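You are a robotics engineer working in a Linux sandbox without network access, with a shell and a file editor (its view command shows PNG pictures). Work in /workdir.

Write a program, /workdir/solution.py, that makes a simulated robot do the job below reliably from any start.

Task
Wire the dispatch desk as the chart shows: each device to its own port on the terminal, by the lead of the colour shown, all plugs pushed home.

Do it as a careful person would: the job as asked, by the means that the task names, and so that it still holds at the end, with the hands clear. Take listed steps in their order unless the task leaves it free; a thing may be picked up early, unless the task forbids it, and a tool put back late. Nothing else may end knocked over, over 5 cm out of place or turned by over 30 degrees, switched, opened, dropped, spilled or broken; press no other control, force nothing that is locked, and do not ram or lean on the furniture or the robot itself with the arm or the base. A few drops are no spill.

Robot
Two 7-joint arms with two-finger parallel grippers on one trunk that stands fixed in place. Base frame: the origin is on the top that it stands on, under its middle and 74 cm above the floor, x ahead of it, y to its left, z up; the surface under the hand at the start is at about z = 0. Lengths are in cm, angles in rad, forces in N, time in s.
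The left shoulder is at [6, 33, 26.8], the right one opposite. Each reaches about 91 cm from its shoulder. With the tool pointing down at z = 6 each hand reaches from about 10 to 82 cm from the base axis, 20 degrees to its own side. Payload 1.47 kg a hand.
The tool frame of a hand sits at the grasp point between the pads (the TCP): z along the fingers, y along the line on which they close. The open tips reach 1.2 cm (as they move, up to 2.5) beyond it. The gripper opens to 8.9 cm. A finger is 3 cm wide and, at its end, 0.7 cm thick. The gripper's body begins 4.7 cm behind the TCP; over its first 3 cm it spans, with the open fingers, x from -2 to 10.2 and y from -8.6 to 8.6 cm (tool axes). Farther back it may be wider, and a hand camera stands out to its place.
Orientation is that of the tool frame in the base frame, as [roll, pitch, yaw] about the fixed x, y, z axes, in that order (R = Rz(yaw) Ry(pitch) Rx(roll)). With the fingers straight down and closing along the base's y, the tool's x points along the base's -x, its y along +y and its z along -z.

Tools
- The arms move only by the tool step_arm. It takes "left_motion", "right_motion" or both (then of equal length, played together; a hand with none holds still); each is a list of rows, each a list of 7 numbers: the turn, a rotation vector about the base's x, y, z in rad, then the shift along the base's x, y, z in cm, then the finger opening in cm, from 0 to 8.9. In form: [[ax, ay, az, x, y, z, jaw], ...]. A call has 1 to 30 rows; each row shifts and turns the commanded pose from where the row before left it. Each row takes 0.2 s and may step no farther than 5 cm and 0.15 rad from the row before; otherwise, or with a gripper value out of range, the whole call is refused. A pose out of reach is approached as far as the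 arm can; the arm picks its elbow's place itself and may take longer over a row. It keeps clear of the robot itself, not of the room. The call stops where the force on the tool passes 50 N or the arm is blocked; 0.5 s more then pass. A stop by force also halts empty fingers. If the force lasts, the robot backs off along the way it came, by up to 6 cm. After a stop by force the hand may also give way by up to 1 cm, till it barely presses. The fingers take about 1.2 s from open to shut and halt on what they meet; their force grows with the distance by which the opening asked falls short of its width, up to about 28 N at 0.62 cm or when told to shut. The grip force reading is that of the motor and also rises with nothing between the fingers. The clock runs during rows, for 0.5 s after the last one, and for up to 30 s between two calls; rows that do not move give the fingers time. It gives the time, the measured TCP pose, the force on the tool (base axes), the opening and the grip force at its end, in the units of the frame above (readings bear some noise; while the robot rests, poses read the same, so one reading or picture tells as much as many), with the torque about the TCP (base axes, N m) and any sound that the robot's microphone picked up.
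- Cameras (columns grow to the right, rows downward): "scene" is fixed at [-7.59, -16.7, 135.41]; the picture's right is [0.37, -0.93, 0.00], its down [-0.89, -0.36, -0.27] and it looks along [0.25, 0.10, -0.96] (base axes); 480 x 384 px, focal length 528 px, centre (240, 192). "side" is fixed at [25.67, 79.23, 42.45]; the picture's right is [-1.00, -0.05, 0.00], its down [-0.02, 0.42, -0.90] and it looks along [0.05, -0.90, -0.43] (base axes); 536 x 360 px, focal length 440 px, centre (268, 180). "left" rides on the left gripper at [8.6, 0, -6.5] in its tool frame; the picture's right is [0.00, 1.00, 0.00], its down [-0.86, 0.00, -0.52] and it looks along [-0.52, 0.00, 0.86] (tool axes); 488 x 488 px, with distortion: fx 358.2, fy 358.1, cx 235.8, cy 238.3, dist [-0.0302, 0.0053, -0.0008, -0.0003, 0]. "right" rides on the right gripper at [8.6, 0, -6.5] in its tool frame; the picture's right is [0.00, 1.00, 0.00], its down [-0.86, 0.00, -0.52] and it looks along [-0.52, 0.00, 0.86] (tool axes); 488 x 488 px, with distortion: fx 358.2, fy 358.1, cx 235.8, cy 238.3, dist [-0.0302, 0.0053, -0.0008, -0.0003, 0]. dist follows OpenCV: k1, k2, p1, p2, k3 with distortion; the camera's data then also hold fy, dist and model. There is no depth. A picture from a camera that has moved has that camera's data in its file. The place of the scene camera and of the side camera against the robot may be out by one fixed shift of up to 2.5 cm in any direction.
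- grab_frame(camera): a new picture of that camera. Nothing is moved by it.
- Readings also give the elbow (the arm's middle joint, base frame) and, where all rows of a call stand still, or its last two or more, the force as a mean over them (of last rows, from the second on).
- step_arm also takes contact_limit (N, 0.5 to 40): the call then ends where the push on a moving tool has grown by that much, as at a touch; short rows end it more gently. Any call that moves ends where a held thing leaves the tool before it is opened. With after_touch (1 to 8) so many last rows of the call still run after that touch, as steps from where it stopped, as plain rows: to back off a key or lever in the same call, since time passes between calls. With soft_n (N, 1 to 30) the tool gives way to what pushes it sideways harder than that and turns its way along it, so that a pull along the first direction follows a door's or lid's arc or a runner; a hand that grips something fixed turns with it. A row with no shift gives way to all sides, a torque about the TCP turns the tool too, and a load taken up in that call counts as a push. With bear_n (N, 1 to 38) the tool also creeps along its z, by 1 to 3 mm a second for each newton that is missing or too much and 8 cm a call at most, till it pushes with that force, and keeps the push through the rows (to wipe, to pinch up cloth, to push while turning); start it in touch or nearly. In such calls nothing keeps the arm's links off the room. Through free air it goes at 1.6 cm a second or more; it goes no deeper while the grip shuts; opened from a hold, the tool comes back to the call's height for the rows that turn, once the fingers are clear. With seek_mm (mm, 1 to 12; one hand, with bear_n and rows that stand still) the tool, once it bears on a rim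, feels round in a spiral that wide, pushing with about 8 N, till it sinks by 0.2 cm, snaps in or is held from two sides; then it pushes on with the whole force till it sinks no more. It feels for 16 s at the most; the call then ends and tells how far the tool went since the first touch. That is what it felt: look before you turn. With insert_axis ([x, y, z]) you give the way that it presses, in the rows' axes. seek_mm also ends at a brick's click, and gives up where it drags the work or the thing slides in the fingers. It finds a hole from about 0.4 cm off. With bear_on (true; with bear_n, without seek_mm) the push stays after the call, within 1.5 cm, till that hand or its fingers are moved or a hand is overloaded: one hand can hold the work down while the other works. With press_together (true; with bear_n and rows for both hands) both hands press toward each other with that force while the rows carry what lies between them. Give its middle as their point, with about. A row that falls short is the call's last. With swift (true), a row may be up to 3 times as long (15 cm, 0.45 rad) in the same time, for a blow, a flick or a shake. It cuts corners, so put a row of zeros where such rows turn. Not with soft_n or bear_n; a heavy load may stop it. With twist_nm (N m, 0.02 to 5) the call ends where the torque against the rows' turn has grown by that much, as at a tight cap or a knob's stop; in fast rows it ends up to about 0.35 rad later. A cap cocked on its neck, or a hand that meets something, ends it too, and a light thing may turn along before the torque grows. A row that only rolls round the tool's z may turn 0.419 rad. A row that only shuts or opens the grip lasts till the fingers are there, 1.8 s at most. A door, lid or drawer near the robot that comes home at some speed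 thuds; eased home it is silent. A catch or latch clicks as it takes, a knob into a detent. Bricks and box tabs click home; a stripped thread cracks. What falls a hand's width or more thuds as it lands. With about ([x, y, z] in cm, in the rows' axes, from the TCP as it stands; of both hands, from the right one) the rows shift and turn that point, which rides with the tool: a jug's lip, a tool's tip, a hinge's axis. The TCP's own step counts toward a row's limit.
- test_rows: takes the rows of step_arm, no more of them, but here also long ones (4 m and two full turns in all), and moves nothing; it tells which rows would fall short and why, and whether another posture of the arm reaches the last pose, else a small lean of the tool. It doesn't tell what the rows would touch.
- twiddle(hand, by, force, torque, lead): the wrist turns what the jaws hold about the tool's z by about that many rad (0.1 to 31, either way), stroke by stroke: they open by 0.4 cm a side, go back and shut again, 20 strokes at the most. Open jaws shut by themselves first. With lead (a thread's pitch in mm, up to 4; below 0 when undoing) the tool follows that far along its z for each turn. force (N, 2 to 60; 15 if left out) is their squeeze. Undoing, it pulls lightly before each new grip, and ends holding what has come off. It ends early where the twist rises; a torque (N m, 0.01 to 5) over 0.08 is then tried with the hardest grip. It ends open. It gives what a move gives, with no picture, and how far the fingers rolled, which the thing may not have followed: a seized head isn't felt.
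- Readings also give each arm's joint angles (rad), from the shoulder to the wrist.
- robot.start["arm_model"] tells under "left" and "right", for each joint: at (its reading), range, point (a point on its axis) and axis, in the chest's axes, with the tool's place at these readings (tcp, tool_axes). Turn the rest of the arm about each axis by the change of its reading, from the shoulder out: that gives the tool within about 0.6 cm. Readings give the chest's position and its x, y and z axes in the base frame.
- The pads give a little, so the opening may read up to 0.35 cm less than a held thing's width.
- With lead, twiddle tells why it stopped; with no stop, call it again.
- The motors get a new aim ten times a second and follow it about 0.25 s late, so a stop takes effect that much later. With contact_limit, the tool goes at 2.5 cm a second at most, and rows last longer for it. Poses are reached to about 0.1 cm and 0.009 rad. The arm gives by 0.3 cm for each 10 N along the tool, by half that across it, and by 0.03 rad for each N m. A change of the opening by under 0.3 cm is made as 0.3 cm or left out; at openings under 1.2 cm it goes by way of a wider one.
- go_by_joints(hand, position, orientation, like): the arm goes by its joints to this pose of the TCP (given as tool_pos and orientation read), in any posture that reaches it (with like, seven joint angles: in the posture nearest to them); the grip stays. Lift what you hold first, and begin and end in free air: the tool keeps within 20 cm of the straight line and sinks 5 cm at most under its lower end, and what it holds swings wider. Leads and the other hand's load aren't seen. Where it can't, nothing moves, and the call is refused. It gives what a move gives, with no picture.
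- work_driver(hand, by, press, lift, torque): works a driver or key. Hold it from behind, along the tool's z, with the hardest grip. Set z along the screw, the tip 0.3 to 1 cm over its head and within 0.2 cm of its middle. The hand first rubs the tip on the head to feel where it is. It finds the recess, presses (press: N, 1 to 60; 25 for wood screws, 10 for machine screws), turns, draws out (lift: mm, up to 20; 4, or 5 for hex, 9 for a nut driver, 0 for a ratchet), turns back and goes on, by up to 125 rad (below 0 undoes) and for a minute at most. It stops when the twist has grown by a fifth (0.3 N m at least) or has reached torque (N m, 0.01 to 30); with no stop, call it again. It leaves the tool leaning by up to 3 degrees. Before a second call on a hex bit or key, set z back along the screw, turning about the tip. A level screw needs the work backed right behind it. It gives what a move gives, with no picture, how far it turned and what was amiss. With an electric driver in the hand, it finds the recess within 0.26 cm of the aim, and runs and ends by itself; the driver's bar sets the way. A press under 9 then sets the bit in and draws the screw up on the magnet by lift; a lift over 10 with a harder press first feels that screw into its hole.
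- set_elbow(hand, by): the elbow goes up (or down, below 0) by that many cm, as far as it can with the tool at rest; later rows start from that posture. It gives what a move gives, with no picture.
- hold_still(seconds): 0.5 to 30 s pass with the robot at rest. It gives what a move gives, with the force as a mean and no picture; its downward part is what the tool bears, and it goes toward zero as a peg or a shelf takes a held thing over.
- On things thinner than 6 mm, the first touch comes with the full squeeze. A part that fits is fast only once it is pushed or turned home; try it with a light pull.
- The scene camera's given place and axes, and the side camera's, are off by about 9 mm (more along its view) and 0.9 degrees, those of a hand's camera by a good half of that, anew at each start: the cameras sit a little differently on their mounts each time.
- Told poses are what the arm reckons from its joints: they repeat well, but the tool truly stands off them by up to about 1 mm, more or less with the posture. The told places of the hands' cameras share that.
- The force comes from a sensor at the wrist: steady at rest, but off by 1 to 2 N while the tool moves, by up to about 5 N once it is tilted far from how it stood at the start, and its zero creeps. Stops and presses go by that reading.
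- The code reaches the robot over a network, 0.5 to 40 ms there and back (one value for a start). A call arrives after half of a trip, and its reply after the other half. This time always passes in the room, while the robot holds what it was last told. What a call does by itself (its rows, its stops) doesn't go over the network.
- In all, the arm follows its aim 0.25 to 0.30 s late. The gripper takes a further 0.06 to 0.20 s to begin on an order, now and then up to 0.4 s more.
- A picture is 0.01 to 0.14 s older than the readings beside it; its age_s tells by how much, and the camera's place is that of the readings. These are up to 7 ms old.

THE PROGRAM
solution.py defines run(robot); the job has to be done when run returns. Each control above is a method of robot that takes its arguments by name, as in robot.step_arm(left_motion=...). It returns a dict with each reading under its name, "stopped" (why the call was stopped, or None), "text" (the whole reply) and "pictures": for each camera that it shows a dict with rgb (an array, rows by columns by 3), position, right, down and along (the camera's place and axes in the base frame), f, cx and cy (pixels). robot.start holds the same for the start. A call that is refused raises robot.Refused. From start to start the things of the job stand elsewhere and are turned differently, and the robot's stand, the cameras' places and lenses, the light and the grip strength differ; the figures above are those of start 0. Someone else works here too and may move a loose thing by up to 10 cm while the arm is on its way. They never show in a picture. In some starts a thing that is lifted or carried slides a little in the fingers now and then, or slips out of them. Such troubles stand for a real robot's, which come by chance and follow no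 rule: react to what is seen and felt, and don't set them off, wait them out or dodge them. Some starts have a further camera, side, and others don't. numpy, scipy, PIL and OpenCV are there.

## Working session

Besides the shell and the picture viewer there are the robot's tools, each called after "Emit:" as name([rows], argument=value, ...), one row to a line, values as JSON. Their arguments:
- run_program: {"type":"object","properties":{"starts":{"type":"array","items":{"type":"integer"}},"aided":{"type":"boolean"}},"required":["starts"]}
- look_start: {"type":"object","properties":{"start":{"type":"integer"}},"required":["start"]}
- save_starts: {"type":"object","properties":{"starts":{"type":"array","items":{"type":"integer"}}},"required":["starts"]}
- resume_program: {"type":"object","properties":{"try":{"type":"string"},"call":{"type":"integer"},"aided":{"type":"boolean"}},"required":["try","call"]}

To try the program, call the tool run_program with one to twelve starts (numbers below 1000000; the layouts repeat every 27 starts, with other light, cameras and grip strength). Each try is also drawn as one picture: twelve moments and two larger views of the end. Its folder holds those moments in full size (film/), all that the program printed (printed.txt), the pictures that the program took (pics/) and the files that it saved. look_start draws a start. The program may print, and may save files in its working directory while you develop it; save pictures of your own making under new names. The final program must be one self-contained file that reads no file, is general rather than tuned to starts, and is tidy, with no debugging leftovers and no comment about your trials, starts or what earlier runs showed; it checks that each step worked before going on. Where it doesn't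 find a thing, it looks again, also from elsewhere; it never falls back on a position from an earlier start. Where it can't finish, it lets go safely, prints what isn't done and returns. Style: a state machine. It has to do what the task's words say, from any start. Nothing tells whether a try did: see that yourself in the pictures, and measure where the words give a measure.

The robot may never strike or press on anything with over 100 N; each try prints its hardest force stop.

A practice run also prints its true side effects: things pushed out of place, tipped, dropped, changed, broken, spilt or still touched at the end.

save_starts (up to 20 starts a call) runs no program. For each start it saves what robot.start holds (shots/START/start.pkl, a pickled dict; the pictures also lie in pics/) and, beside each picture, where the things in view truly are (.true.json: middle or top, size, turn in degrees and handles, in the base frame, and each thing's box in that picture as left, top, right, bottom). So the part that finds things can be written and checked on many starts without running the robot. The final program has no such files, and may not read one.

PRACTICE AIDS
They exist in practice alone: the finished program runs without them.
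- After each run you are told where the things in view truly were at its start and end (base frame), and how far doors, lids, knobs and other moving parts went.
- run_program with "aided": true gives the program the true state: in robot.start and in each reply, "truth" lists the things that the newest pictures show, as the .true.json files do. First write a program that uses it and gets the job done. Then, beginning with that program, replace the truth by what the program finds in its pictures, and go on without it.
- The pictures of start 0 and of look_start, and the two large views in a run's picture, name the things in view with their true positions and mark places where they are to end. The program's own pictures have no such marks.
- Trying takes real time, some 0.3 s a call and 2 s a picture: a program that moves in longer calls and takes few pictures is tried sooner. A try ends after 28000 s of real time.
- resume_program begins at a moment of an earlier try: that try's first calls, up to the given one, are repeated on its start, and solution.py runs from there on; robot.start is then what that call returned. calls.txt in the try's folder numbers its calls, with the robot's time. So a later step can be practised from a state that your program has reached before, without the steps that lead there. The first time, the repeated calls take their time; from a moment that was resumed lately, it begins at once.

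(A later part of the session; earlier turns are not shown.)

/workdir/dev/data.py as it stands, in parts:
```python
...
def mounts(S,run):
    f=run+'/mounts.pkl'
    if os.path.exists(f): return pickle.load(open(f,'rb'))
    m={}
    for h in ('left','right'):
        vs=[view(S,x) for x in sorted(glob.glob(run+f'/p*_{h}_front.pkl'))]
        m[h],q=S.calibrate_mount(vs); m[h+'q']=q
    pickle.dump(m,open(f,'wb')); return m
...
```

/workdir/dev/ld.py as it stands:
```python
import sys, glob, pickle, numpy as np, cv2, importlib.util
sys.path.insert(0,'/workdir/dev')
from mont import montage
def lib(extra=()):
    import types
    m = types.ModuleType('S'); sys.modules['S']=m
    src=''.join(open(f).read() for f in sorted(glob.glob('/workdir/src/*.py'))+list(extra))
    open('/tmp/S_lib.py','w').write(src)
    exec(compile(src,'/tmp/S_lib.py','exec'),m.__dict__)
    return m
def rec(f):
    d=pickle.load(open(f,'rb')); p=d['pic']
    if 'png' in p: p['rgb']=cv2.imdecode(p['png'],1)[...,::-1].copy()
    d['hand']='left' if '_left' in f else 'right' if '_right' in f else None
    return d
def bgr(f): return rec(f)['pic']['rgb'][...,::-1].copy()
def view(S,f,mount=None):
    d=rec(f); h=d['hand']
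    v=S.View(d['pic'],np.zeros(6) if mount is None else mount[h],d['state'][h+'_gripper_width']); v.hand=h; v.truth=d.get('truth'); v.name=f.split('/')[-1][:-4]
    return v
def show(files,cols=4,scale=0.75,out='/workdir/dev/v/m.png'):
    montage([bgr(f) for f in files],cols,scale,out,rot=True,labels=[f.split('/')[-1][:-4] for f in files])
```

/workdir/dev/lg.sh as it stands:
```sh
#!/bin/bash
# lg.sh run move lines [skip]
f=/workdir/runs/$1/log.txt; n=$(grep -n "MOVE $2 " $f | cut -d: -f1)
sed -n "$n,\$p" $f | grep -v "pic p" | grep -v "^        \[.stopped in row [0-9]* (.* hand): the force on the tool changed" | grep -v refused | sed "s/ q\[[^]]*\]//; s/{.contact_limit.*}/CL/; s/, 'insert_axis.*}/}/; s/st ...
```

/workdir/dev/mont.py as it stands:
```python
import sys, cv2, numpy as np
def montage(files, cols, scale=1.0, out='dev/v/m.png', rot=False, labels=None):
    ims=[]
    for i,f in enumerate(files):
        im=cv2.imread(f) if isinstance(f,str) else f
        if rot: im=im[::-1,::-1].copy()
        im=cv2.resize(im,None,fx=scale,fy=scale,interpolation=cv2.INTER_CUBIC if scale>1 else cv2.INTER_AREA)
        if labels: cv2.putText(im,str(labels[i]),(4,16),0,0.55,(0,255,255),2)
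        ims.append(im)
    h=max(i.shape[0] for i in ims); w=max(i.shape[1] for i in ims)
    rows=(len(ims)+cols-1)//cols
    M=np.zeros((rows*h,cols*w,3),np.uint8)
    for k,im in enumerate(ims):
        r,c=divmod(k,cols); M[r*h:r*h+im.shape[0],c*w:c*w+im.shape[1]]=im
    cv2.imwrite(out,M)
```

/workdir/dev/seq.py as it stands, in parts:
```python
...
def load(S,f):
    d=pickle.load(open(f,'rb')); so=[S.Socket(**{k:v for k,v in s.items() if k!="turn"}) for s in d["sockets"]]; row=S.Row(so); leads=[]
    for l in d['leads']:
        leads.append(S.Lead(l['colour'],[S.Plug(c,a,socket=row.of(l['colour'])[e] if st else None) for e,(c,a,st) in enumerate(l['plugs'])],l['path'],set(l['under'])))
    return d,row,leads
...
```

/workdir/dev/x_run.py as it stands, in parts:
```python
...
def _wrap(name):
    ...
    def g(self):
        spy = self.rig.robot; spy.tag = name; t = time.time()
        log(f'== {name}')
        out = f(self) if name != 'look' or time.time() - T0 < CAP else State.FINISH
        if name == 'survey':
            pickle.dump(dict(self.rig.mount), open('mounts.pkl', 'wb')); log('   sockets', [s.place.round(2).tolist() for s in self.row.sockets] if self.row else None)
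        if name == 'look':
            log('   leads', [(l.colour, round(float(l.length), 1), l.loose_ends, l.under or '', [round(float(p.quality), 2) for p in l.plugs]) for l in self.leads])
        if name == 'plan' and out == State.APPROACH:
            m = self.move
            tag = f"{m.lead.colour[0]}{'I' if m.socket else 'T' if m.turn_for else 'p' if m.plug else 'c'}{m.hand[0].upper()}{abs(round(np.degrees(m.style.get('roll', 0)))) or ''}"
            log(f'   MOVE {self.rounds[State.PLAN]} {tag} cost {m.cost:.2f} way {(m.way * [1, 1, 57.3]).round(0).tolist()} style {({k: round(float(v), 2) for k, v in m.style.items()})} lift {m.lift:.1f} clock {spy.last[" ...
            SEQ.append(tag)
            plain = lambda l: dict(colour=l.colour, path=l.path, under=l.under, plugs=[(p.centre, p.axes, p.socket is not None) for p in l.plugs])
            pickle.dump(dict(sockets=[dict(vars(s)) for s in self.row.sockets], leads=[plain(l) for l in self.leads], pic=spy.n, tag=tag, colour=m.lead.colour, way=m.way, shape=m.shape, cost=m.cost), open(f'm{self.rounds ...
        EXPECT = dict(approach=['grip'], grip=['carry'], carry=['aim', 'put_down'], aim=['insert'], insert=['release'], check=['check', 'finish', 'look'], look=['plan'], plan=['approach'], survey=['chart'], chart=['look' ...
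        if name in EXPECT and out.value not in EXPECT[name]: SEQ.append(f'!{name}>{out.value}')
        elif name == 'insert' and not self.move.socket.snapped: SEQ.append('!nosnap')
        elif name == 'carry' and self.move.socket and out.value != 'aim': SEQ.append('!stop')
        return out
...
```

```bash
cd /workdir; grep -n "CAP" solution.py dev/x_log.py; python3 dev/seq.py 021_start20 9 26 3 0.25; grep MOVE runs/021_start20/log.txt | cut -c1-130 | tail -16
```

```text
solution.py:1730:        out = f(self) if name != 'look' or time.time() - T0 < CAP else State.FINISH
solution.py:1748:CAP = 3600; SEQ = []; T0 = time.time()
   MOVE 4 wIL cost -2.28 way [[26.0, -25.0, 110.0], [22.0, -19.0, 110.0], [22.0, -8.0, 66.0], [34.0, -16.0, 0.0]] style {'lean': 0
   MOVE 5 wIR cost -1.50 way [[31.0, -43.0, -57.0], [32.0, -42.0, -38.0], [33.0, -40.0, -19.0], [34.0, -39.0, 0.0]] style {'lean':
   MOVE 6 bIL cost -1.39 way [[30.0, -8.0, -51.0], [31.0, -8.0, -34.0], [32.0, -8.0, -17.0], [34.0, -8.0, 0.0]] style {'lean': 0.2
   MOVE 7 rIR cost -1.22 way [[28.0, -14.0, -36.0], [30.0, -19.0, -24.0], [32.0, -24.0, -12.0], [34.0, -29.0, 0.0]] style {'lean':
   MOVE 8 rIL cost -0.93 way [[18.0, -2.0, 103.0], [23.0, -5.0, 69.0], [29.0, -9.0, 34.0], [34.0, -12.0, 0.0]] style {'lean': 0.21
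   MOVE 10 gpR16 cost -2.15 way [[20.0, -27.0, -71.0], [20.0, -10.0, -71.0]] style {'roll': -0.28, 'floor': 0.1} lift 2.0 clock 48
   MOVE 11 gpR cost -1.73 way [[32.0, -60.0, -250.0], [23.0, -75.0, -250.0]] style {'roll': 0.0, 'floor': 0.1} lift 2.0 clock 524.
   MOVE 12 yIR cost 0.96 way [[14.0, -17.0, -85.0], [30.0, -27.0, -85.0], [30.0, -50.0, -51.0], [34.0, -50.0, 0.0]] style {'lean':
   MOVE 15 ypR cost -1.07 way [[21.0, -19.0, -85.0], [31.0, -19.0, -114.0]] style {'roll': 0.0, 'floor': 0.1} lift 3.9 clock 637.2
   MOVE 16 yIL cost -0.61 way [[31.0, -18.0, 68.0], [32.0, -19.0, 46.0], [33.0, -19.0, 23.0], [34.0, -19.0, 0.0]] style {'lean': 0
   MOVE 17 gpR16 cost 2.21 way [[22.0, -41.0, -86.0], [22.0, -24.0, -86.0]] style {'roll': -0.28, 'floor': 0.1} lift 2.0 clock 719
   MOVE 18 gpR cost 1.55 way [[23.0, -73.0, -270.0], [18.0, -82.0, -299.0]] style {'roll': 0.0, 'floor': 0.1} lift 2.0 clock 758.1
   MOVE 19 gcR cost -0.26 way [[23.0, -59.0, -257.0], [18.0, -50.0, -285.0]] style {'roll': 0.0, 'floor': 0.08} lift 2.0 clock 782
   MOVE 20 gcR cost 1.36 way [[23.0, -62.0, -267.0], [18.0, -53.0, -296.0]] style {'roll': 0.0, 'floor': 0.08} lift 2.0 clock 820.
   MOVE 21 gpR16 cost 2.79 way [[23.0, -32.0, -100.0], [23.0, -22.0, -71.0]] style {'roll': -0.28, 'floor': 0.1} lift 2.1 clock 86
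   MOVE 22 gpR cost 2.32 way [[18.0, -67.0, -269.0], [18.0, -77.0, -297.0]] style {'roll': 0.0, 'floor': 0.1} lift 2.0 clock 898.3
```

View /workdir/dev/v/m.png

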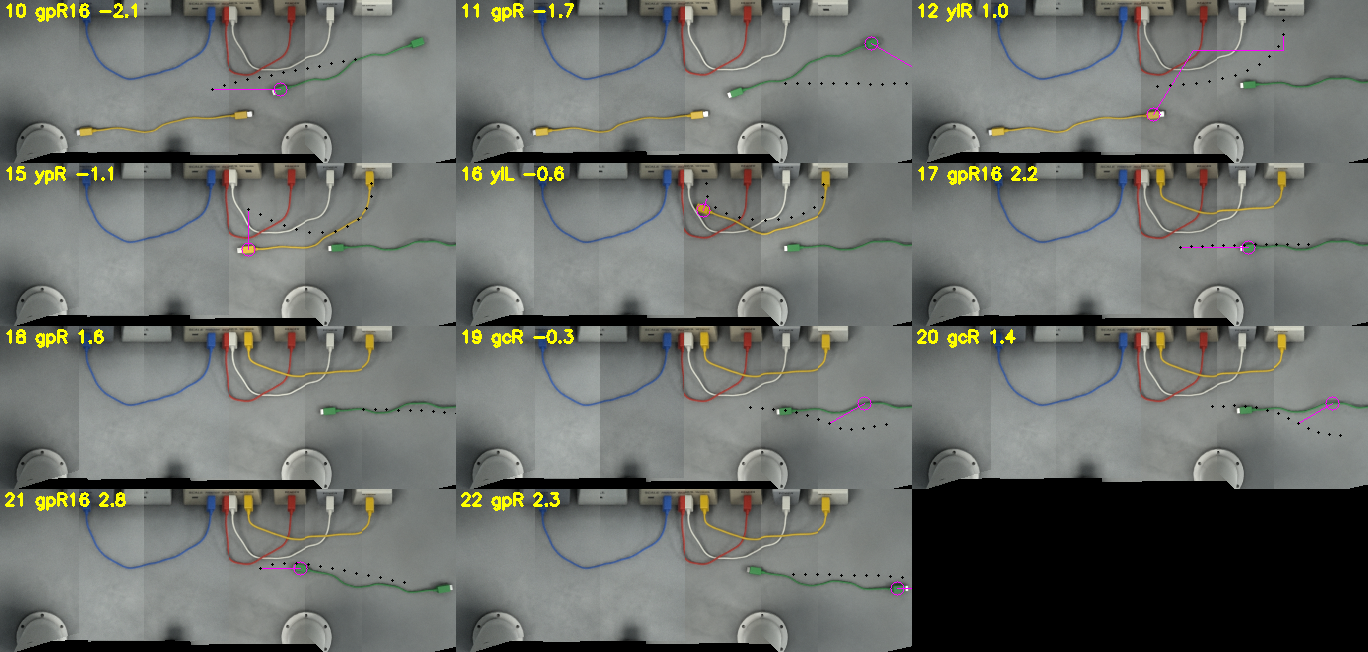

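```bash
cd /workdir; sed -i "s/^CAP = 3600/CAP = 5400/; s/carry=\['aim', 'put_down'\]/carry=['aim', 'put_down', 'turn']/" dev/x_run.py; for m in 10 17 21; do W=200 bash dev/lg.sh 021_start20 $m 16; echo; done; grep refused runs/021_start20/log.txt | cut -c1-420 | head -8
```

```text
MOVE 10 gpR16 cost -2.15 way [[20.0, -27.0, -71.0], [20.0, -10.0, -71.0]]
== approach
#274 [489.5] r [21.0, -26.57, 9.92] h-71.3 l-0.2 r-16.0 F[-0.4, 0.5, -0.3] w2.6 
['stops so far: 1, the hardest at 50 N']
fit green q0.69 [ 20.44 -27.17   0.68] d [-0.45  0.1  -0.19] [ 4.45 -0.19  0.97]
== grip
#276 [493.4] r [21.0, -27.03, 2.93] h-70.3 l-0.2 r-16.0 F[-0.4, 0.5, 1.0] w2.6 CL
['stops so far: 1, the hardest at 50 N']
#277 [494.2] r [21.11, -26.95, 2.85] h-70.3 l-0.2 r-15.8 F[-0.4, 2.5, 4.2] w2.6 
['stops so far: 1, the hardest at 50 N']
#278 [495.4] r [21.16, -26.94, 2.85] h-70.4 l-0.1 r-15.7 F[0.8, -0.7, 6.3] w1.96 
['stops so far: 1, the hardest at 50 N']
#279 [496.4] r [21.16, -26.93, 2.85] h-70.4 l-0.1 r-15.7 F[0.6, -0.3, 6.4] w1.96 
['stops so far: 1, the hardest at 50 N']
== carry
#280 [497.3] r [21.1, -26.99, 3.0] h-70.3 l0.0 r-16.1 F[-1.7, 0.6, 3.8] w1.84 CL STOP2 touch

MOVE 17 gpR16 cost 2.21 way [[22.0, -41.0, -86.0], [22.0, -24.0, -86.0]]
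== approach
#420 [720.9] r [22.24, -40.7, 9.95] h-86.1 l-0.1 r-15.9 F[0.0, 0.1, -0.4] w2.6 
['stops so far: 1, the hardest at 50 N']
fit green q0.55 [ 21.56 -41.19   0.74] d [-0.45  0.11 -0.16] [ 3.8  -0.64  1.24]
== grip
#422 [724.8] r [22.16, -41.12, 2.94] h-84.7 l-0.1 r-16.0 F[-0.2, 0.3, -0.5] w2.6 CL
['stops so far: 1, the hardest at 50 N']
#423 [725.6] r [22.29, -41.09, 2.84] h-84.6 l-0.1 r-15.8 F[0.0, 2.2, 3.8] w2.6 
['stops so far: 1, the hardest at 50 N']
#424 [727.0] r [22.27, -41.1, 2.85] h-84.6 l-0.1 r-15.6 F[-0.1, 1.5, 6.3] w1.96 
['stops so far: 1, the hardest at 50 N']
#425 [728.0] r [22.28, -41.11, 2.85] h-84.6 l-0.0 r-15.6 F[0.2, 1.0, 6.1] w1.96 
['stops so far: 1, the hardest at 50 N']
== carry
#426 [731.3] r [22.21, -37.74, 4.93] h-84.8 l0.4 r-15.8 F[0.0, -4.9, -1.2] w1.84 CL STOP14 touch

MOVE 21 gpR16 cost 2.79 way [[23.0, -32.0, -100.0], [23.0, -22.0, -71.0]]
== approach
#515 [863.7] r [23.56, -31.86, 9.97] h-99.9 l-0.1 r-16.1 F[-0.1, 0.2, 0.0] w2.6 
['stops so far: 1, the hardest at 50 N']
fit green q0.57 [ 22.74 -31.96   1.1 ] d [-0.24  0.13  0.07] [ 0.76 -1.3   1.53]
== grip
#517 [867.9] r [23.3, -32.09, 2.92] h-98.4 l0.0 r-16.3 F[-0.1, 0.1, 0.4] w2.6 CL STOP16 touch
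['stops so far: 1, the hardest at 50 N', "STOP16 touch
#518 [868.9] r [23.47, -32.11, 2.83] h-98.4 l-0.0 r-15.9 F[0.5, 0.2, 4.5] w2.6 
['stops so far: 1, the hardest at 50 N']
#519 [870.3] r [23.46, -32.12, 2.88] h-98.4 l-0.0 r-15.6 F[-0.3, 0.1, 4.8] w1.92 
['stops so far: 1, the hardest at 50 N']
#520 [871.3] r [23.46, -32.12, 2.88] h-98.4 l-0.0 r-15.6 F[0.0, 0.0, 4.5] w1.92 
['stops so far: 1, the hardest at 50 N']
== carry
#521 [872.3] r [23.45, -32.09, 3.01] h-98.4 l-0.0 r-15.9 F[-1.4, 1.2, 3.8] w1.84 CL STOP2 touch

   refused left [[21, -28, 3, 109, 12, 0], [21, -28, 8, 109, 12, 0], [18, -18, 8, 109, 12, 0], [18, 14, 8, 65, 12, 0], [32, 7, 8, 0, 12, 0], [36, 7, 5, 0, 12, 0]] left hand would fall short: row 1, 2, 3, 4, 5, 6, 7, 8, 9, 10, 11, 12, 13, 14, 15, 16, 17, 18, 19, 20, 21, 22 (row 1: the arm would meet the other arm; short by 1.5 cm and 0.0 rad; another posture of the arm reaches the last pose)
   refused left [[21, -28, 3, 109, 12, 0], [21, -28, 8, 109, 12, 0], [18, -20, 8, 109, 12, 0], [18, -4, 8, 65, 12, 0], [32, 7, 8, 0, 12, 0], [36, 7, 5, 0, 12, 0]] left hand would fall short: row 1, 2, 3, 4, 5, 6, 7, 8, 9, 10, 11, 12, 13, 14, 15, 16, 17, 18 (row 1: the arm would meet the other arm; short by 1.5 cm and 0.0 rad; another posture of the arm reaches the last pose)
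   refused left [[21, -28, 3, 109, 12, 0], [21, -28, 8, 109, 12, 0], [18, -18, 8, 109, 12, 0], [18, 6, 8, 65, 12, 0], [32, 7, 8, 0, 12, 0], [36, 7, 5, 0, 12, 0]] left hand would fall short: row 1, 2, 3, 4, 5, 6, 7, 8, 9, 10, 11, 12, 13, 14, 15, 16, 17, 18, 19, 20 (row 1: the arm would meet the other arm; short by 1.5 cm and 0.0 rad; another posture of the arm reaches the last pose)
   refused left [[21, -20, 3, 95, 12, 0], [21, -20, 8, 95, 12, 0], [25, -20, 8, 63, 12, 0], [28, -20, 8, 32, 12, 0], [32, -19, 8, 0, 12, 0], [36, -19, 5, 0, 12, 0]] left hand would fall short: row 1, 2, 3, 4, 5, 6, 7, 8 (row 1: the arm would meet the other arm; short by 1.3 cm and 0.0 rad; another posture of the arm reaches the last pose)
   refused left [[21, -20, 3, 95, 12, 0], [21, -20, 8, 95, 12, 0], [30, -20, 8, 95, 12, 0], [29, -20, 8, 57, 12, 0], [32, -19, 8, 0, 12, 0], [36, -19, 5, 0, 12, 0]] left hand would fall short: row 1, 2, 3, 4, 5, 6 (row 1: the arm would meet the other arm; short by 1.3 cm and 0.0 rad; another posture of the arm reaches the last pose)
   refused left [[21, -20, 3, 95, 12, 0], [21, -20, 8, 95, 12, 0], [26, -20, 8, 95, 12, 0], [25, -20, 8, 57, 12, 0], [32, -19, 8, 0, 12, 0], [36, -19, 5, 0, 12, 0]] left hand would fall short: row 1, 2, 3, 4, 5, 6 (row 1: the arm would meet the other arm; short by 1.3 cm and 0.0 rad; another posture of the arm reaches the last pose)
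   refused left [[21, -20, 3, 95, 12, 0], [21, -20, 8, 95, 12, 0], [30, -20, 8, 95, 12, 0], [29, -20, 8, 57, 12, 0], [32, -19, 8, 0, 12, 0], [36, -19, 5, 0, 12, 0]] left hand would fall short: row 1, 2, 3, 4, 5, 6 (row 1: the arm would meet the other arm; short by 1.3 cm and 0.0 rad; another posture of the arm reaches the last pose)
   refused left [[21, -20, 3, 95, 12, 0], [21, -20, 8, 95, 12, 0], [25, -20, 8, 63, 12, 0], [28, -20, 8, 32, 12, 0], [32, -19, 8, 0, 12, 0], [36, -19, 5, 0, 12, 0]] left hand would fall short: row 1, 2, 3, 4, 5, 6, 7, 8 (row 1: the arm would meet the other arm; short by 1.3 cm and 0.0 rad; another posture of the arm reaches the last pose)
```

View /workdir/runs/021_start22/film.png

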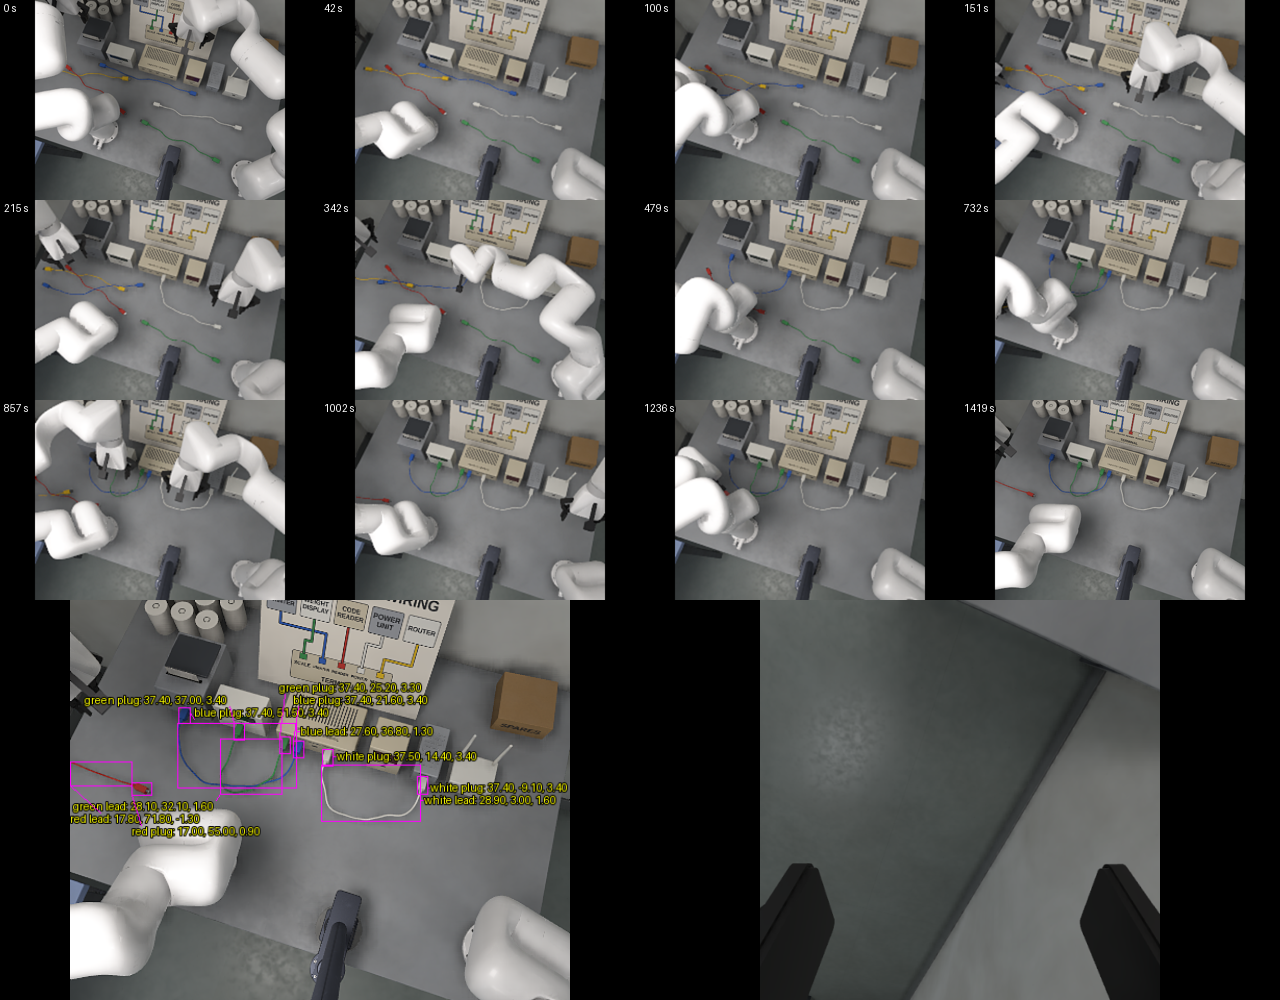

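```bash
cd /workdir; cat dev/data.py | sed -n 1,80p; for r in 20 21 23 24 25; do grep -B3 -m1 "stops so far" runs/021_start$r/log.txt | sed "s/ q\[[^]]*\]//" | cut -c1-260; echo; done
```

```text
import sys,os; sys.path.insert(0,'/workdir/dev')
from ld import *
def mounts(S,run):
    f=run+'/mounts.pkl'
    if os.path.exists(f): return pickle.load(open(f,'rb'))
    m={}
    for h in ('left','right'):
        vs=[view(S,x) for x in sorted(glob.glob(run+f'/p*_{h}_front.pkl'))]
        m[h],q=S.calibrate_mount(vs); m[h+'q']=q
    pickle.dump(m,open(f,'wb')); return m
def views(S,run,tag):
    m=mounts(S,run)
    return [view(S,x,m) for x in sorted(glob.glob(run+f'/p*_{tag}.pkl'))]
RUNS=['/workdir/runs/008_start0']+[f'/workdir/runs/009_start{i}' for i in range(1,13)]
import json
NOSE=dict(yellow=1.3,white=1.0,red=.9,green=.9,blue=.9)
def true_plugs(things,col):
    out=[]
    for t in things:
        if t['name']==col+' plug':
            h=np.radians(t['yaw']+90); out.append((np.array(t['centre'])+(1-NOSE[col])/2*np.array([np.cos(h),np.sin(h),0]),h,t))
    return out
COL=dict(red=(0,0,255),yellow=(0,220,255),green=(0,200,0),blue=(255,80,0),white=(255,255,255))
def draw_desk(S,vs,leads,y0,res=0.1):
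    Y,X=np.meshgrid(np.arange(y0+62,y0-62,-res),np.arange(44,2,-res)); P=np.stack([X,Y,np.full_like(Y,.3)],-1)
    best=np.full(Y.shape,1e9); im=np.zeros(Y.shape+(3,),np.uint8)
    for v in vs:
        d=np.where(v.warp(v.clear_of_fingers(),P)>0,np.abs(Y-v.place[1]),1e9); k=d<best; best[k]=d[k]; im[k]=v.warp(v.rgb,P)[k]
    im=im[...,::-1].copy(); px=lambda p:(int((y0+62-p[1])/res),int((44-p[0])/res))
    for l in leads:
        if l is None: continue
        for p in l.path[::6]: cv2.circle(im,px(p),1,(0,0,0),-1)
        for p in l.plugs: cv2.arrowedLine(im,px(p.centre),px(p.centre+4*p.axes[:,0]),(255,0,255),1,tipLength=.3)
    return im,px
   #220 [403.6] r [36.23, -28.97, 5.79] h-0.9 l3.7 r-0.3 F[-3.3, -0.3, 1.0] w1.68 {'bear_n': 25, 'seek_mm': 5, 'insert_axis': [1, 0, 0]} stopped in row 5 (right hand): it sank and bears again, or is held from two sides; the commanded pose is now the measured o
        ['the right tool went since the first touch: [0.66, 0.13, 0.48]', 'stopped in row 5 (right hand): it sank and bears again, or is held from two sides; the commanded pose is now the measured one']
   #221 [408.4] r [36.94, -28.99, 5.35] h-0.7 l2.0 r-0.8 F[2.4, 1.0, -5.9] w1.72 {'contact_limit': 38.0} stopped in row 22 (right hand): the force on the tool passed its limit at 50 N (the readings are from after the stop); the commanded pose is now the measur
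        ['heard: snap', 'stops so far: 1, the hardest at 50 N', 'stopped in row 22 (right hand): the force on the tool passed its limit at 50 N (the readings are from after the stop); the commanded pose is now the measured one']

   #447 [739.2] r [26.82, 10.63, 3.64] h-75.4 l11.9 r0.5 F[1.0, -2.3, 9.1] w1.76   (5s)
== carry
   #448 [740.0] r [26.49, 10.32, 3.52] h-75.0 l12.5 r-0.3 F[-1.0, -2.1, -1.1] w0.0 {'contact_limit': 6} stopped in row 2 (right hand): the force on the tool passed its limit at 50 N (the readings are from after the stop); the commanded pose is now the measured
        ['stops so far: 1, the hardest at 50 N', 'stopped in row 2 (right hand): the force on the tool passed its limit at 50 N (the readings are from after the stop); the commanded pose is now the measured one']

   #315 [468.2] r [17.46, 20.23, 10.29] h-98.3 l-0.1 r-16.1 F[0.0, -0.2, -0.4] w2.37   (5s)
== look
   #316 [469.3] r [17.76, 20.44, 15.09] h-98.2 l-1.1 r-15.8 F[0.7, -0.4, 0.5] w8.49  stopped in row 3 (left hand): the arm was blocked (arm near the other arm); the commanded pose is now the measured one (2s)
        ['the left upper arm leant on something, up to 5 N', 'stops so far: 1', 'stopped in row 3 (left hand): the arm was blocked (arm near the other arm); the commanded pose is now the measured one']

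   #40 [49.9] r [33.05, -39.82, 2.91] h99.7 l-0.0 r-15.6 F[-4.7, 1.8, 10.8] w2.6 {'contact_limit': 4} stopped in row 16 (right hand): the force on the tool changed by as much as was asked; the commanded pose now lies on the row's line, as far along as the tool
        ["stopped in row 16 (right hand): the force on the tool changed by as much as was asked; the commanded pose now lies on the row's line, as far along as the tool got"]
   #41 [51.0] r [32.9, -39.89, 2.64] h99.5 l0.1 r-14.8 F[0.8, 0.3, 1.6] w2.55  stopped in row 1 (right hand): the force on the tool passed its limit at 53 N (the readings are from after the stop); the commanded pose is now the measured one (3s)
        ['stops so far: 1, the hardest at 53 N', 'stopped in row 1 (right hand): the force on the tool passed its limit at 53 N (the readings are from after the stop); the commanded pose is now the measured one']

   #114 [141.0] r [33.8, -27.95, 2.89] h89.2 l-0.2 r-15.6 F[-6.4, -3.2, 15.5] w2.62   (1s)
        ['head pan, tilt: [-0.117, 1.089]']
   #115 [142.5] r [33.84, -27.84, 2.92] h89.3 l-0.2 r-15.9 F[0.8, -0.2, 1.4] w1.89  stopped in row 1 (right hand): the force on the tool passed its limit at 50 N (the readings are from after the stop); the commanded pose is now the measured one (3s)
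        ['head pan, tilt: [-0.117, 1.089]', 'stops so far: 1, the hardest at 50 N', 'stopped in row 1 (right hand): the force on the tool passed its limit at 50 N (the readings are from after the stop); the commanded pose is now the measured one']
```

```bash
cd /workdir; python3 dev/fails.py 021_start18 'insert (aim|put_down)' 150 | grep -v "^   p[0-9]" | head -120
```

```text
## 021_start18 5 wIL cost 0.95 way [[20.0, 3.0, 118.0], [25.0, 0.0, 79.0], [30.0, -3.0, 39.0], [34.0, -6.0, 0.0]] style {'lean': 0.21, 'floor': 0.1, 'back': 0.6} lif
   l [20.72, 1.96, 9.77] h117.7 l12.3 r0.0 F[-0.1, -0.2, -0.2] w2.56
   fit white q0.88 [20.22  3.1   0.78] d [ 0.11 -0.09  0.24] [-0.62 -3.23  1.35]
   l [20.77, 2.12, 2.8] h119.2 l11.9 r0.1 F[-0.3, -0.1, -0.2] w2.56 CL4 STOP15 touch
   ["STOP15 touch
   l [20.77, 2.12, 2.81] h119.2 l11.9 r0.1 F[0.1, 0.0, 0.2] w1.69
   l [20.77, 2.12, 2.81] h119.2 l11.9 r0.1 F[0.1, -0.1, 0.1] w1.69
   l [28.37, -3.12, 7.73] h43.1 l12.4 r-0.2 F[0.6, 0.9, -0.6] w1.73 CL6
   l [33.29, -5.51, 7.69] h-0.3 l12.1 r-0.1 F[0.1, 0.8, -0.6] w1.73 CL6
   l [33.17, -5.51, 4.61] h-0.3 l12.6 r0.1 F[0.0, 1.1, -0.2] w1.73 CL6
   fit white q0.80 [34.33 -5.54  2.55] d [ 0.    0.   -0.08] [ 0.   -1.72 -0.  ]
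   l [35.55, -5.56, 4.65] h-0.3 l11.1 r0.2 F[-0.9, 0.8, -0.8] w1.73 CL6 STOP7 touch
   ["STOP7 touch
   l [36.18, -5.64, 5.6] h0.1 l7.6 r1.4 F[-1.7, 0.1, -0.8] w1.73 {'bear_n': 25, 'seek_mm': 5} STOP5 it sank and bears again, or is held from two sides; t
   ['the left tool went since the first touch: [0.63, -0.11, 0.94]', 'STOP5 it sank and bears again, or is held from two sides; the commanded pose is now
   l [34.2, -5.6, 5.6] h0.1 l7.6 r1.4 F[0.0, 0.6, -0.5] w1.73
   l [33.24, -5.61, 4.7] h-0.3 l10.6 r-0.4 F[0.0, 0.9, -0.4] w1.73 CL6
   fit white q0.81 [34.43 -5.65  2.54] d [ 0.1  -0.   -0.05] [0. 0. 0.]
   l [35.56, -5.62, 4.64] h0.1 l10.8 r-0.2 F[-0.7, 0.9, -0.4] w1.69 CL6 STOP6 touch
   ["STOP6 touch
   l [36.22, -5.67, 5.58] h0.4 l7.0 r1.6 F[-1.1, 0.5, -1.0] w1.69 {'bear_n': 25, 'seek_mm': 7} STOP5 it sank and bears again, or is held from two sides; 
   ['the left tool went since the first touch: [0.65, -0.06, 0.92]', 'STOP5 it sank and bears again, or is held from two sides; the commanded pose is now
   l [34.23, -5.72, 5.59] h0.5 l7.1 r1.5 F[0.2, 0.7, -0.6] w1.69
   l [33.14, -5.61, 4.78] h0.0 l11.1 r-0.4 F[0.0, 0.9, -0.3] w1.69 CL6
   fit white q0.79 [34.22 -5.64  2.73] d [-0.1  -0.    0.08] [0. 0. 0.]
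   l [35.56, -5.55, 4.58] h0.0 l11.0 r-0.4 F[-1.1, 0.6, -0.6] w1.69 CL6 STOP7 touch
   ["STOP7 touch
   l [36.19, -5.61, 5.51] h0.2 l7.7 r0.8 F[-1.5, 0.3, -0.7] w1.69 {'bear_n': 25, 'seek_mm': 9} STOP5 it sank and bears again, or is held from two sides; 
   ['the left tool went since the first touch: [0.62, -0.04, 0.91]', 'STOP5 it sank and bears again, or is held from two sides; the commanded pose is now
   l [34.14, -5.61, 5.53] h0.2 l7.2 r1.1 F[0.2, 0.6, -0.3] w1.69
   l [27.89, -8.58, 7.82] h45.9 l11.7 r0.5 F[0.2, 0.7, -0.4] w1.73 CL6
   l [27.93, -8.65, 4.35] h45.8 l11.6 r0.5 F[-0.3, 0.8, 0.8] w1.73 CL4 STOP10 touch
   ["STOP10 touch
## 021_start18 10 yIR cost 0.80 way [[15.0, 2.0, -92.0], [31.0, -8.0, -92.0], [31.0, -48.0, -55.0], [34.0, -40.0, 0.0]] style {'lean': 0.21, 'floor': 0.1, 'back': 0.
   r [15.18, 3.08, 9.78] h-92.4 l11.9 r-0.2 F[0.6, 0.5, -0.1] w2.56
   fit yellow q0.98 [15.15  1.61  0.42] d [ 0.37  0.04 -0.45] [-0.05  8.91 -0.41]
   r [15.18, 2.64, 2.78] h-93.3 l11.9 r-0.2 F[0.0, 0.3, -0.3] w2.56 CL4
   r [15.18, 2.64, 2.77] h-93.3 l11.9 r-0.2 F[0.0, 0.1, -0.3] w1.69
   r [15.18, 2.65, 2.77] h-93.3 l11.9 r-0.2 F[0.1, 0.3, -0.3] w1.69
   r [23.59, -2.5, 7.78] h-93.0 l11.9 r-0.2 F[0.3, 0.6, -0.4] w1.69 CL6
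   r [30.57, -13.45, 7.76] h-86.3 l11.9 r0.1 F[0.5, 0.1, -0.5] w1.69 CL6
   r [30.3, -28.43, 7.77] h-72.9 l11.9 r0.1 F[0.8, 0.0, -0.6] w1.69 CL6
   r [30.04, -43.47, 7.75] h-59.0 l12.1 r0.0 F[0.4, 0.2, -0.8] w1.69 CL6
   r [32.99, -39.89, 7.77] h-0.2 l11.9 r0.1 F[0.7, -0.1, -0.7] w1.73 CL6
   r [33.06, -39.57, 4.77] h-0.0 l18.1 r-0.0 F[0.0, 0.1, -0.5] w1.73 CL6
   fit yellow q1.00 [ 34.93 -39.57   1.98] d [-0.23  0.    0.2 ] [ 0.05 -6.85  0.16]
   r [35.6, -39.61, 4.64] h-0.1 l11.4 r0.1 F[-0.6, 0.0, -0.4] w1.73 CL6 STOP6 touch
   ["STOP6 touch
   r [35.72, -39.58, 5.22] h0.4 l11.2 r-0.0 F[-7.6, 3.9, 3.6] w1.69 {'bear_n': 25, 'seek_mm': 5}
   ['the right tool went since the first touch: [0.12, -0.04, 0.64]']
   r [34.03, -39.73, 5.23] h-0.1 l11.3 r0.0 F[0.3, 0.1, -0.5] w1.69
   r [33.51, -39.61, 4.67] h-0.0 l11.2 r0.0 F[0.3, 0.2, -0.5] w1.69 CL6
   fit yellow q1.00 [ 35.03 -39.6    1.65] d [-0.01 -0.   -0.  ] [-0.03 -0.44  0.06]
   r [35.64, -39.62, 4.6] h-0.1 l10.9 r0.1 F[-1.0, -0.2, -0.5] w1.69 CL6 STOP6 touch
   ["STOP6 touch
   r [35.64, -39.53, 5.07] h0.4 l10.5 r1.4 F[-8.0, 2.6, -0.8] w1.69 {'bear_n': 25, 'seek_mm': 7}
   ['the right tool went since the first touch: [0.01, 0.01, 0.5]']
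   r [34.05, -39.75, 5.25] h-0.0 l11.1 r1.0 F[0.1, 0.1, -0.6] w1.69
   r [33.54, -39.65, 4.64] h-0.0 l10.7 r0.4 F[0.3, 0.4, -0.6] w1.69 CL6
   fit yellow q1.00 [ 35.03 -39.62   1.65] d [-0. -0.  0.] [0.03 0.16 0.1 ]
   r [35.63, -39.6, 4.58] h0.0 l10.8 r-0.1 F[-0.6, 0.0, -0.2] w1.69 CL6 STOP5 touch
   ["STOP5 touch
   r [36.71, -39.52, 5.48] h0.7 l8.9 r1.1 F[0.2, 0.0, -0.8] w1.69 {'bear_n': 25, 'seek_mm': 9} STOP5 it sank and bears again, or is held from two sides; 
   ['the right tool went since the first touch: [1.07, 0.06, 0.87]', 'STOP5 it sank and bears again, or is held from two sides; the commanded pose is now
   r [37.18, -39.49, 5.35] h0.2 l6.8 r1.1 F[-0.7, 0.2, 0.2] w1.73 CL38.0 STOP16 touch
   ['heard: snap', "STOP16 touch
## 021_start18 11 yIL cost -0.51 way [[30.0, -8.0, 64.0], [31.0, -8.0, 43.0], [33.0, -9.0, 21.0], [34.0, -9.0, 0.0]] style {'lean': 0.21, 'floor': 0.1, 'back': 0.6} 
   l [29.19, -9.14, 9.79] h64.3 l11.9 r0.0 F[-0.5, 0.4, 0.2] w2.59
   fit yellow q1.00 [29.74 -7.84  0.77] d [0.21 0.07 0.37] [ 1.21 -7.85  2.84]
   l [29.32, -8.82, 2.8] h67.4 l12.0 r-0.0 F[-0.3, 0.7, 0.0] w2.59 CL4
   l [29.33, -8.82, 2.81] h67.4 l12.0 r-0.0 F[-0.3, 0.4, 0.6] w1.69
   l [29.33, -8.82, 2.81] h67.4 l12.0 r-0.0 F[-0.1, 0.3, 0.8] w1.69
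   l [33.25, -9.11, 7.77] h0.1 l12.0 r-0.0 F[-0.7, 0.2, -0.2] w1.73 CL6
   l [33.22, -9.05, 4.53] h0.0 l13.1 r-0.1 F[-0.3, 0.4, 0.2] w1.73 CL6
   fit yellow q1.00 [34.4  -9.07  2.52] d [ 0.07  0.01 -0.01] [ 0.18 -1.22  0.03]
   l [35.21, -9.16, 4.52] h-0.1 l12.0 r0.1 F[-1.3, 0.7, -0.3] w1.73 CL6 STOP5 touch
   ["STOP5 touch
   l [35.55, -9.23, 5.31] h-0.0 l11.8 r0.2 F[-4.4, 3.0, 1.9] w1.73 {'bear_n': 25, 'seek_mm': 5}
   ['the left tool went since the first touch: [0.35, -0.03, 0.81]']
   l [33.74, -9.24, 5.3] h-0.0 l11.8 r0.2 F[-0.3, 0.8, 0.2] w1.73
   l [33.44, -9.25, 4.61] h0.0 l11.8 r0.2 F[-0.3, 0.7, 0.3] w1.73 CL6
   fit yellow q1.00 [34.64 -9.25  2.55] d [ 0.06  0.01 -0.04] [ 0.15 -2.2   0.21]
   l [35.28, -9.27, 4.62] h-0.2 l9.8 r0.3 F[-1.1, 0.4, 0.1] w1.73 CL6 STOP6 touch
   ["STOP6 touch
   l [36.18, -9.3, 5.53] h0.9 l7.1 r1.5 F[-1.2, 0.9, -0.1] w1.73 {'bear_n': 25, 'seek_mm': 7} STOP5 it sank and bears again, or is held from two sides; t
   ['the left tool went since the first touch: [0.9, -0.03, 0.89]', 'STOP5 it sank and bears again, or is held from two sides; the commanded pose is now 
   l [36.84, -9.28, 5.38] h0.0 l5.4 r2.5 F[-0.7, 0.5, 0.4] w1.73 CL38.0 STOP24 touch
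   ['heard: snap', "STOP24 touch
## 021_start18 12 wIR cost -1.09 way [[25.0, -5.0, 69.0], [28.0, -5.0, 46.0], [31.0, -5.0, 23.0], [34.0, -6.0, 0.0]] style {'lean': 0.21, 'floor': 0.45, 'back': 0.6}
   r [24.32, -5.59, 10.14] h69.0 l12.0 r-0.2 F[0.5, 0.0, -0.6] w2.59
   fit white q0.53 [24.67 -4.04  0.69] d [0.54 0.19 0.17] [ 1.19  5.1  -4.3 ]
   r [24.34, -5.03, 3.1] h65.2 l11.9 r0.1 F[0.3, 0.1, -0.5] w2.59 CL4
   r [24.27, -5.03, 3.12] h65.2 l12.0 r0.0 F[0.8, 0.6, 0.4] w1.73
   r [24.27, -5.02, 3.12] h65.2 l12.0 r0.1 F[0.6, 0.5, 0.1] w1.73
   r [33.36, -5.54, 8.12] h-0.0 l12.0 r0.1 F[0.2, 0.1, -0.7] w1.73 CL6
   r [33.06, -5.67, 4.82] h0.1 l17.2 r0.1 F[0.3, 0.0, -0.7] w1.73 CL6
   fit white q0.76 [34.89 -5.64  1.83] d [-0.3   0.    0.11] [ 0.   -3.44  0.  ]
   r [35.7, -5.49, 4.76] h0.1 l14.1 r-0.1 F[-0.6, 0.3, -0.9] w1.73 CL6 STOP7 touch
   ["STOP7 touch
   r [33.71, -5.57, 4.78] h0.1 l14.0 r-0.1 F[0.5, 0.1, -0.9] w1.73
   r [33.5, -5.61, 4.92] h0.1 l13.5 r0.3 F[0.4, 0.5, -0.7] w1.73 CL6
   fit white q0.80 [35.1  -5.6   1.82] d [0.   0.   0.01] [0. 0. 0.]
   r [35.71, -5.65, 4.87] h0.1 l13.6 r0.2 F[-0.5, 0.0, -0.7] w1.73 CL6 STOP7 touch
   ["STOP7 touch
   r [33.74, -5.64, 4.87] h-0.4 l13.5 r0.2 F[0.4, 0.3, -0.9] w1.73
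   r [33.5, -5.57, 4.89] h-0.4 l14.2 r-0.2 F[0.3, 0.3, -0.7] w1.73 CL6
   fit white q0.79 [35.14 -5.59  1.79] d [ 0.   -0.   -0.02] [0. 0. 0.]
   r [35.7, -5.48, 4.77] h-0.2 l13.9 r-0.3 F[-0.3, 0.5, -0.5] w1.73 CL6 STOP7 touch
   ["STOP7 touch
   r [33.7, -5.61, 4.84] h-0.2 l13.9 r-0.3 F[0.2, 0.5, -0.6] w1.73
   r [27.83, -8.53, 8.18] h45.4 l12.0 r0.4 F[0.2, 0.6, -1.0] w1.73 CL6
   r [27.87, -8.55, 3.32] h45.7 l12.0 r0.3 F[0.4, 0.4, -0.6] w1.73 CL4
## 021_start18 13 wIL cost -3.20 way [[28.0, -8.0, 45.0], [30.0, -7.0, 30.0], [32.0, -6.0, 15.0], [34.0, -6.0, 0.0]] style {'lean': 0.21, 'floor': 0.1, 'back': 0.6} 
   l [27.67, -8.95, 9.74] h45.0 l12.0 r-0.3 F[-0.3, 0.8, 0.1] w2.56
   fit white q0.95 [28.52 -7.85  0.7 ] d [0.26 0.16 0.31] [-3.05 -2.4  -1.08]
   l [27.76, -8.65, 2.77] h43.9 l12.1 r-0.1 F[-0.5, 1.1, 1.3] w2.56 CL4
   l [27.75, -8.65, 2.78] h43.9 l12.1 r-0.1 F[-0.6, 0.9, 0.9] w1.73
   l [27.75, -8.65, 2.78] h43.9 l12.1 r-0.1 F[-0.6, 0.8, 0.9] w1.73
   l [33.26, -5.61, 7.76] h0.2 l12.0 r0.2 F[-0.2, 0.8, -0.1] w1.69 CL6
   l [33.26, -5.65, 4.66] h-0.1 l12.6 r-0.2 F[-0.1, 0.9, 0.4] w1.69 CL6
```

```bash
cd /workdir; for r in 18 19 20 21 22 23 24 25; do echo $r; grep "   sockets" runs/021_start$r/log.txt | cut -c1-330; python3 -c "
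import pickle,numpy as np; np.set_printoptions(precision=3,suppress=True); m=pickle.load(open('runs/021_start$r/mounts.pkl','rb')); print(m['left'],m['right'])"; done; cat dev/ld.py; ls runs/021_start18 | head -30
```

```text
18
   sockets [[39.85, 31.38, 2.58], [39.85, 17.01, 2.59], [39.85, 5.19, 2.59], [39.85, 1.52, 2.58], [39.85, -2.17, 2.58], [39.85, -5.57, 2.55], [39.85, -9.16, 2.53], [39.85, -18.98, 2.53], [39.85, -29.02, 2.51], [39.85, -39.57, 2.51]]
[-0.328 -0.13  -0.958  0.001  0.002 -0.004] [ 0.081  0.046 -1.17   0.004  0.004 -0.006]
19
   sockets [[39.03, 31.45, 3.31], [39.03, 17.04, 3.33], [39.03, 5.23, 3.34], [39.03, 1.61, 3.38], [39.03, -1.98, 3.38], [39.03, -5.6, 3.35], [39.03, -9.22, 3.39], [39.03, -18.98, 3.36], [39.03, -28.97, 3.37], [39.03, -39.45, 3.37]]
[-0.168  0.161 -0.368 -0.001  0.004  0.007] [-0.194  0.016 -0.229  0.003 -0.008  0.001]
20
   sockets [[39.01, 21.46, 3.34], [39.01, 6.94, 3.35], [39.01, -4.87, 3.35], [39.01, -8.48, 3.37], [39.01, -12.08, 3.38], [39.01, -15.68, 3.38], [39.01, -19.25, 3.34], [39.01, -29.07, 3.35], [39.01, -39.04, 3.32], [39.01, -49.53, 3.32]]
[-0.341  0.392  0.497 -0.     0.001 -0.006] [ 0.273 -0.349  0.567  0.002 -0.005 -0.003]
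21
   sockets [[38.96, 36.5, 3.38], [38.96, 21.99, 3.4], [38.96, 10.21, 3.41], [38.96, 6.6, 3.42], [38.96, 3.0, 3.38], [38.96, -0.6, 3.39], [38.96, -4.19, 3.39], [38.96, -14.0, 3.34], [38.96, -24.0, 3.34], [38.96, -34.51, 3.34]]
[ 0.03  -0.413 -0.484  0.003  0.002 -0.001] [ 0.285  0.126  0.75  -0.004  0.003  0.006]
22
   sockets [[38.99, 51.63, 3.45], [38.99, 37.1, 3.49], [38.99, 25.29, 3.49], [38.99, 21.69, 3.53], [38.99, 18.14, 3.49], [38.99, 14.48, 3.46], [38.99, 10.87, 3.51], [38.99, 1.06, 3.44], [38.99, -8.95, 3.36], [38.99, -19.44, 3.38]]
[-0.139 -0.272  0.803  0.001 -0.     0.   ] [-0.217  0.047  1.077  0.003  0.005 -0.004]
23
   sockets [[39.0, 31.54, 3.38], [39.0, 17.05, 3.35], [39.0, 5.24, 3.36], [39.0, 1.61, 3.35], [39.0, -1.99, 3.35], [39.0, -5.65, 3.33], [39.0, -9.27, 3.33], [39.0, -19.05, 3.33], [39.0, -29.04, 3.29], [39.0, -39.53, 3.29]]
[ 0.074  0.033 -0.775 -0.005 -0.007  0.007] [-0.289  0.255 -0.108  0.002  0.005 -0.002]
24
   sockets [[38.97, 31.52, 3.37], [38.97, 17.04, 3.38], [38.97, 5.2, 3.38], [38.97, 1.61, 3.4], [38.97, -1.99, 3.4], [38.97, -5.57, 3.37], [38.97, -9.16, 3.38], [38.97, -18.97, 3.38], [38.97, -28.97, 3.4], [38.97, -39.46, 3.43]]
[ 0.195  0.379  0.675  0.001  0.006 -0.001] [ 0.431 -0.225  0.129  0.005 -0.005  0.006]
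25
   sockets [[39.02, 31.52, 3.41], [39.02, 17.01, 3.39], [39.02, 5.19, 3.37], [39.02, 1.57, 3.35], [39.02, -2.03, 3.35], [39.02, -5.63, 3.33], [39.02, -9.24, 3.33], [39.02, -19.06, 3.32], [39.02, -29.07, 3.3], [39.02, -39.59, 3.29]]
   sockets [[39.02, 31.5, 3.41], [39.02, 17.01, 3.38], [39.02, 5.18, 3.36], [39.02, 1.56, 3.35], [39.02, -2.04, 3.33], [39.02, -5.63, 3.33], [39.02, -9.25, 3.32], [39.02, -19.05, 3.32], [39.02, -29.09, 3.27], [39.02, -39.58, 3.28]]
[ 0.186  0.3   -0.476  0.    -0.006  0.001] [-0.254 -0.237  0.182  0.001 -0.004 -0.003]
import sys, glob, pickle, numpy as np, cv2, importlib.util
sys.path.insert(0,'/workdir/dev')
from mont import montage
def lib(extra=()):
    import types
    m = types.ModuleType('S'); sys.modules['S']=m
    src=''.join(open(f).read() for f in sorted(glob.glob('/workdir/src/*.py'))+list(extra))
    open('/tmp/S_lib.py','w').write(src)
    exec(compile(src,'/tmp/S_lib.py','exec'),m.__dict__)
    return m
def rec(f):
    d=pickle.load(open(f,'rb')); p=d['pic']
    if 'png' in p: p['rgb']=cv2.imdecode(p['png'],1)[...,::-1].copy()
    d['hand']='left' if '_left' in f else 'right' if '_right' in f else None
    return d
def bgr(f): return rec(f)['pic']['rgb'][...,::-1].copy()
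def view(S,f,mount=None):
    d=rec(f); h=d['hand']
    v=S.View(d['pic'],np.zeros(6) if mount is None else mount[h],d['state'][h+'_gripper_width']); v.hand=h; v.truth=d.get('truth'); v.name=f.split('/')[-1][:-4]
    return v
def show(files,cols=4,scale=0.75,out='/workdir/dev/v/m.png'):
    montage([bgr(f) for f in files],cols,scale,out,rot=True,labels=[f.split('/')[-1][:-4] for f in files])
calls.txt
film
film.png
log.txt
m01.pkl
m02.pkl
m03.pkl
m04.pkl
m05.pkl
m06.pkl
m07.pkl
m08.pkl
m09.pkl
m10.pkl
m11.pkl
m12.pkl
m13.pkl
m14.pkl
m15.pkl
m16.pkl
m17.pkl
mounts.pkl
p000_left_survey.pkl
p001_right_survey.pkl
p002_left_survey.pkl
p003_right_survey.pkl
p004_left_survey.pkl
p005_right_survey.pkl
p006_left_survey.pkl
p007_right_survey.pkl
```

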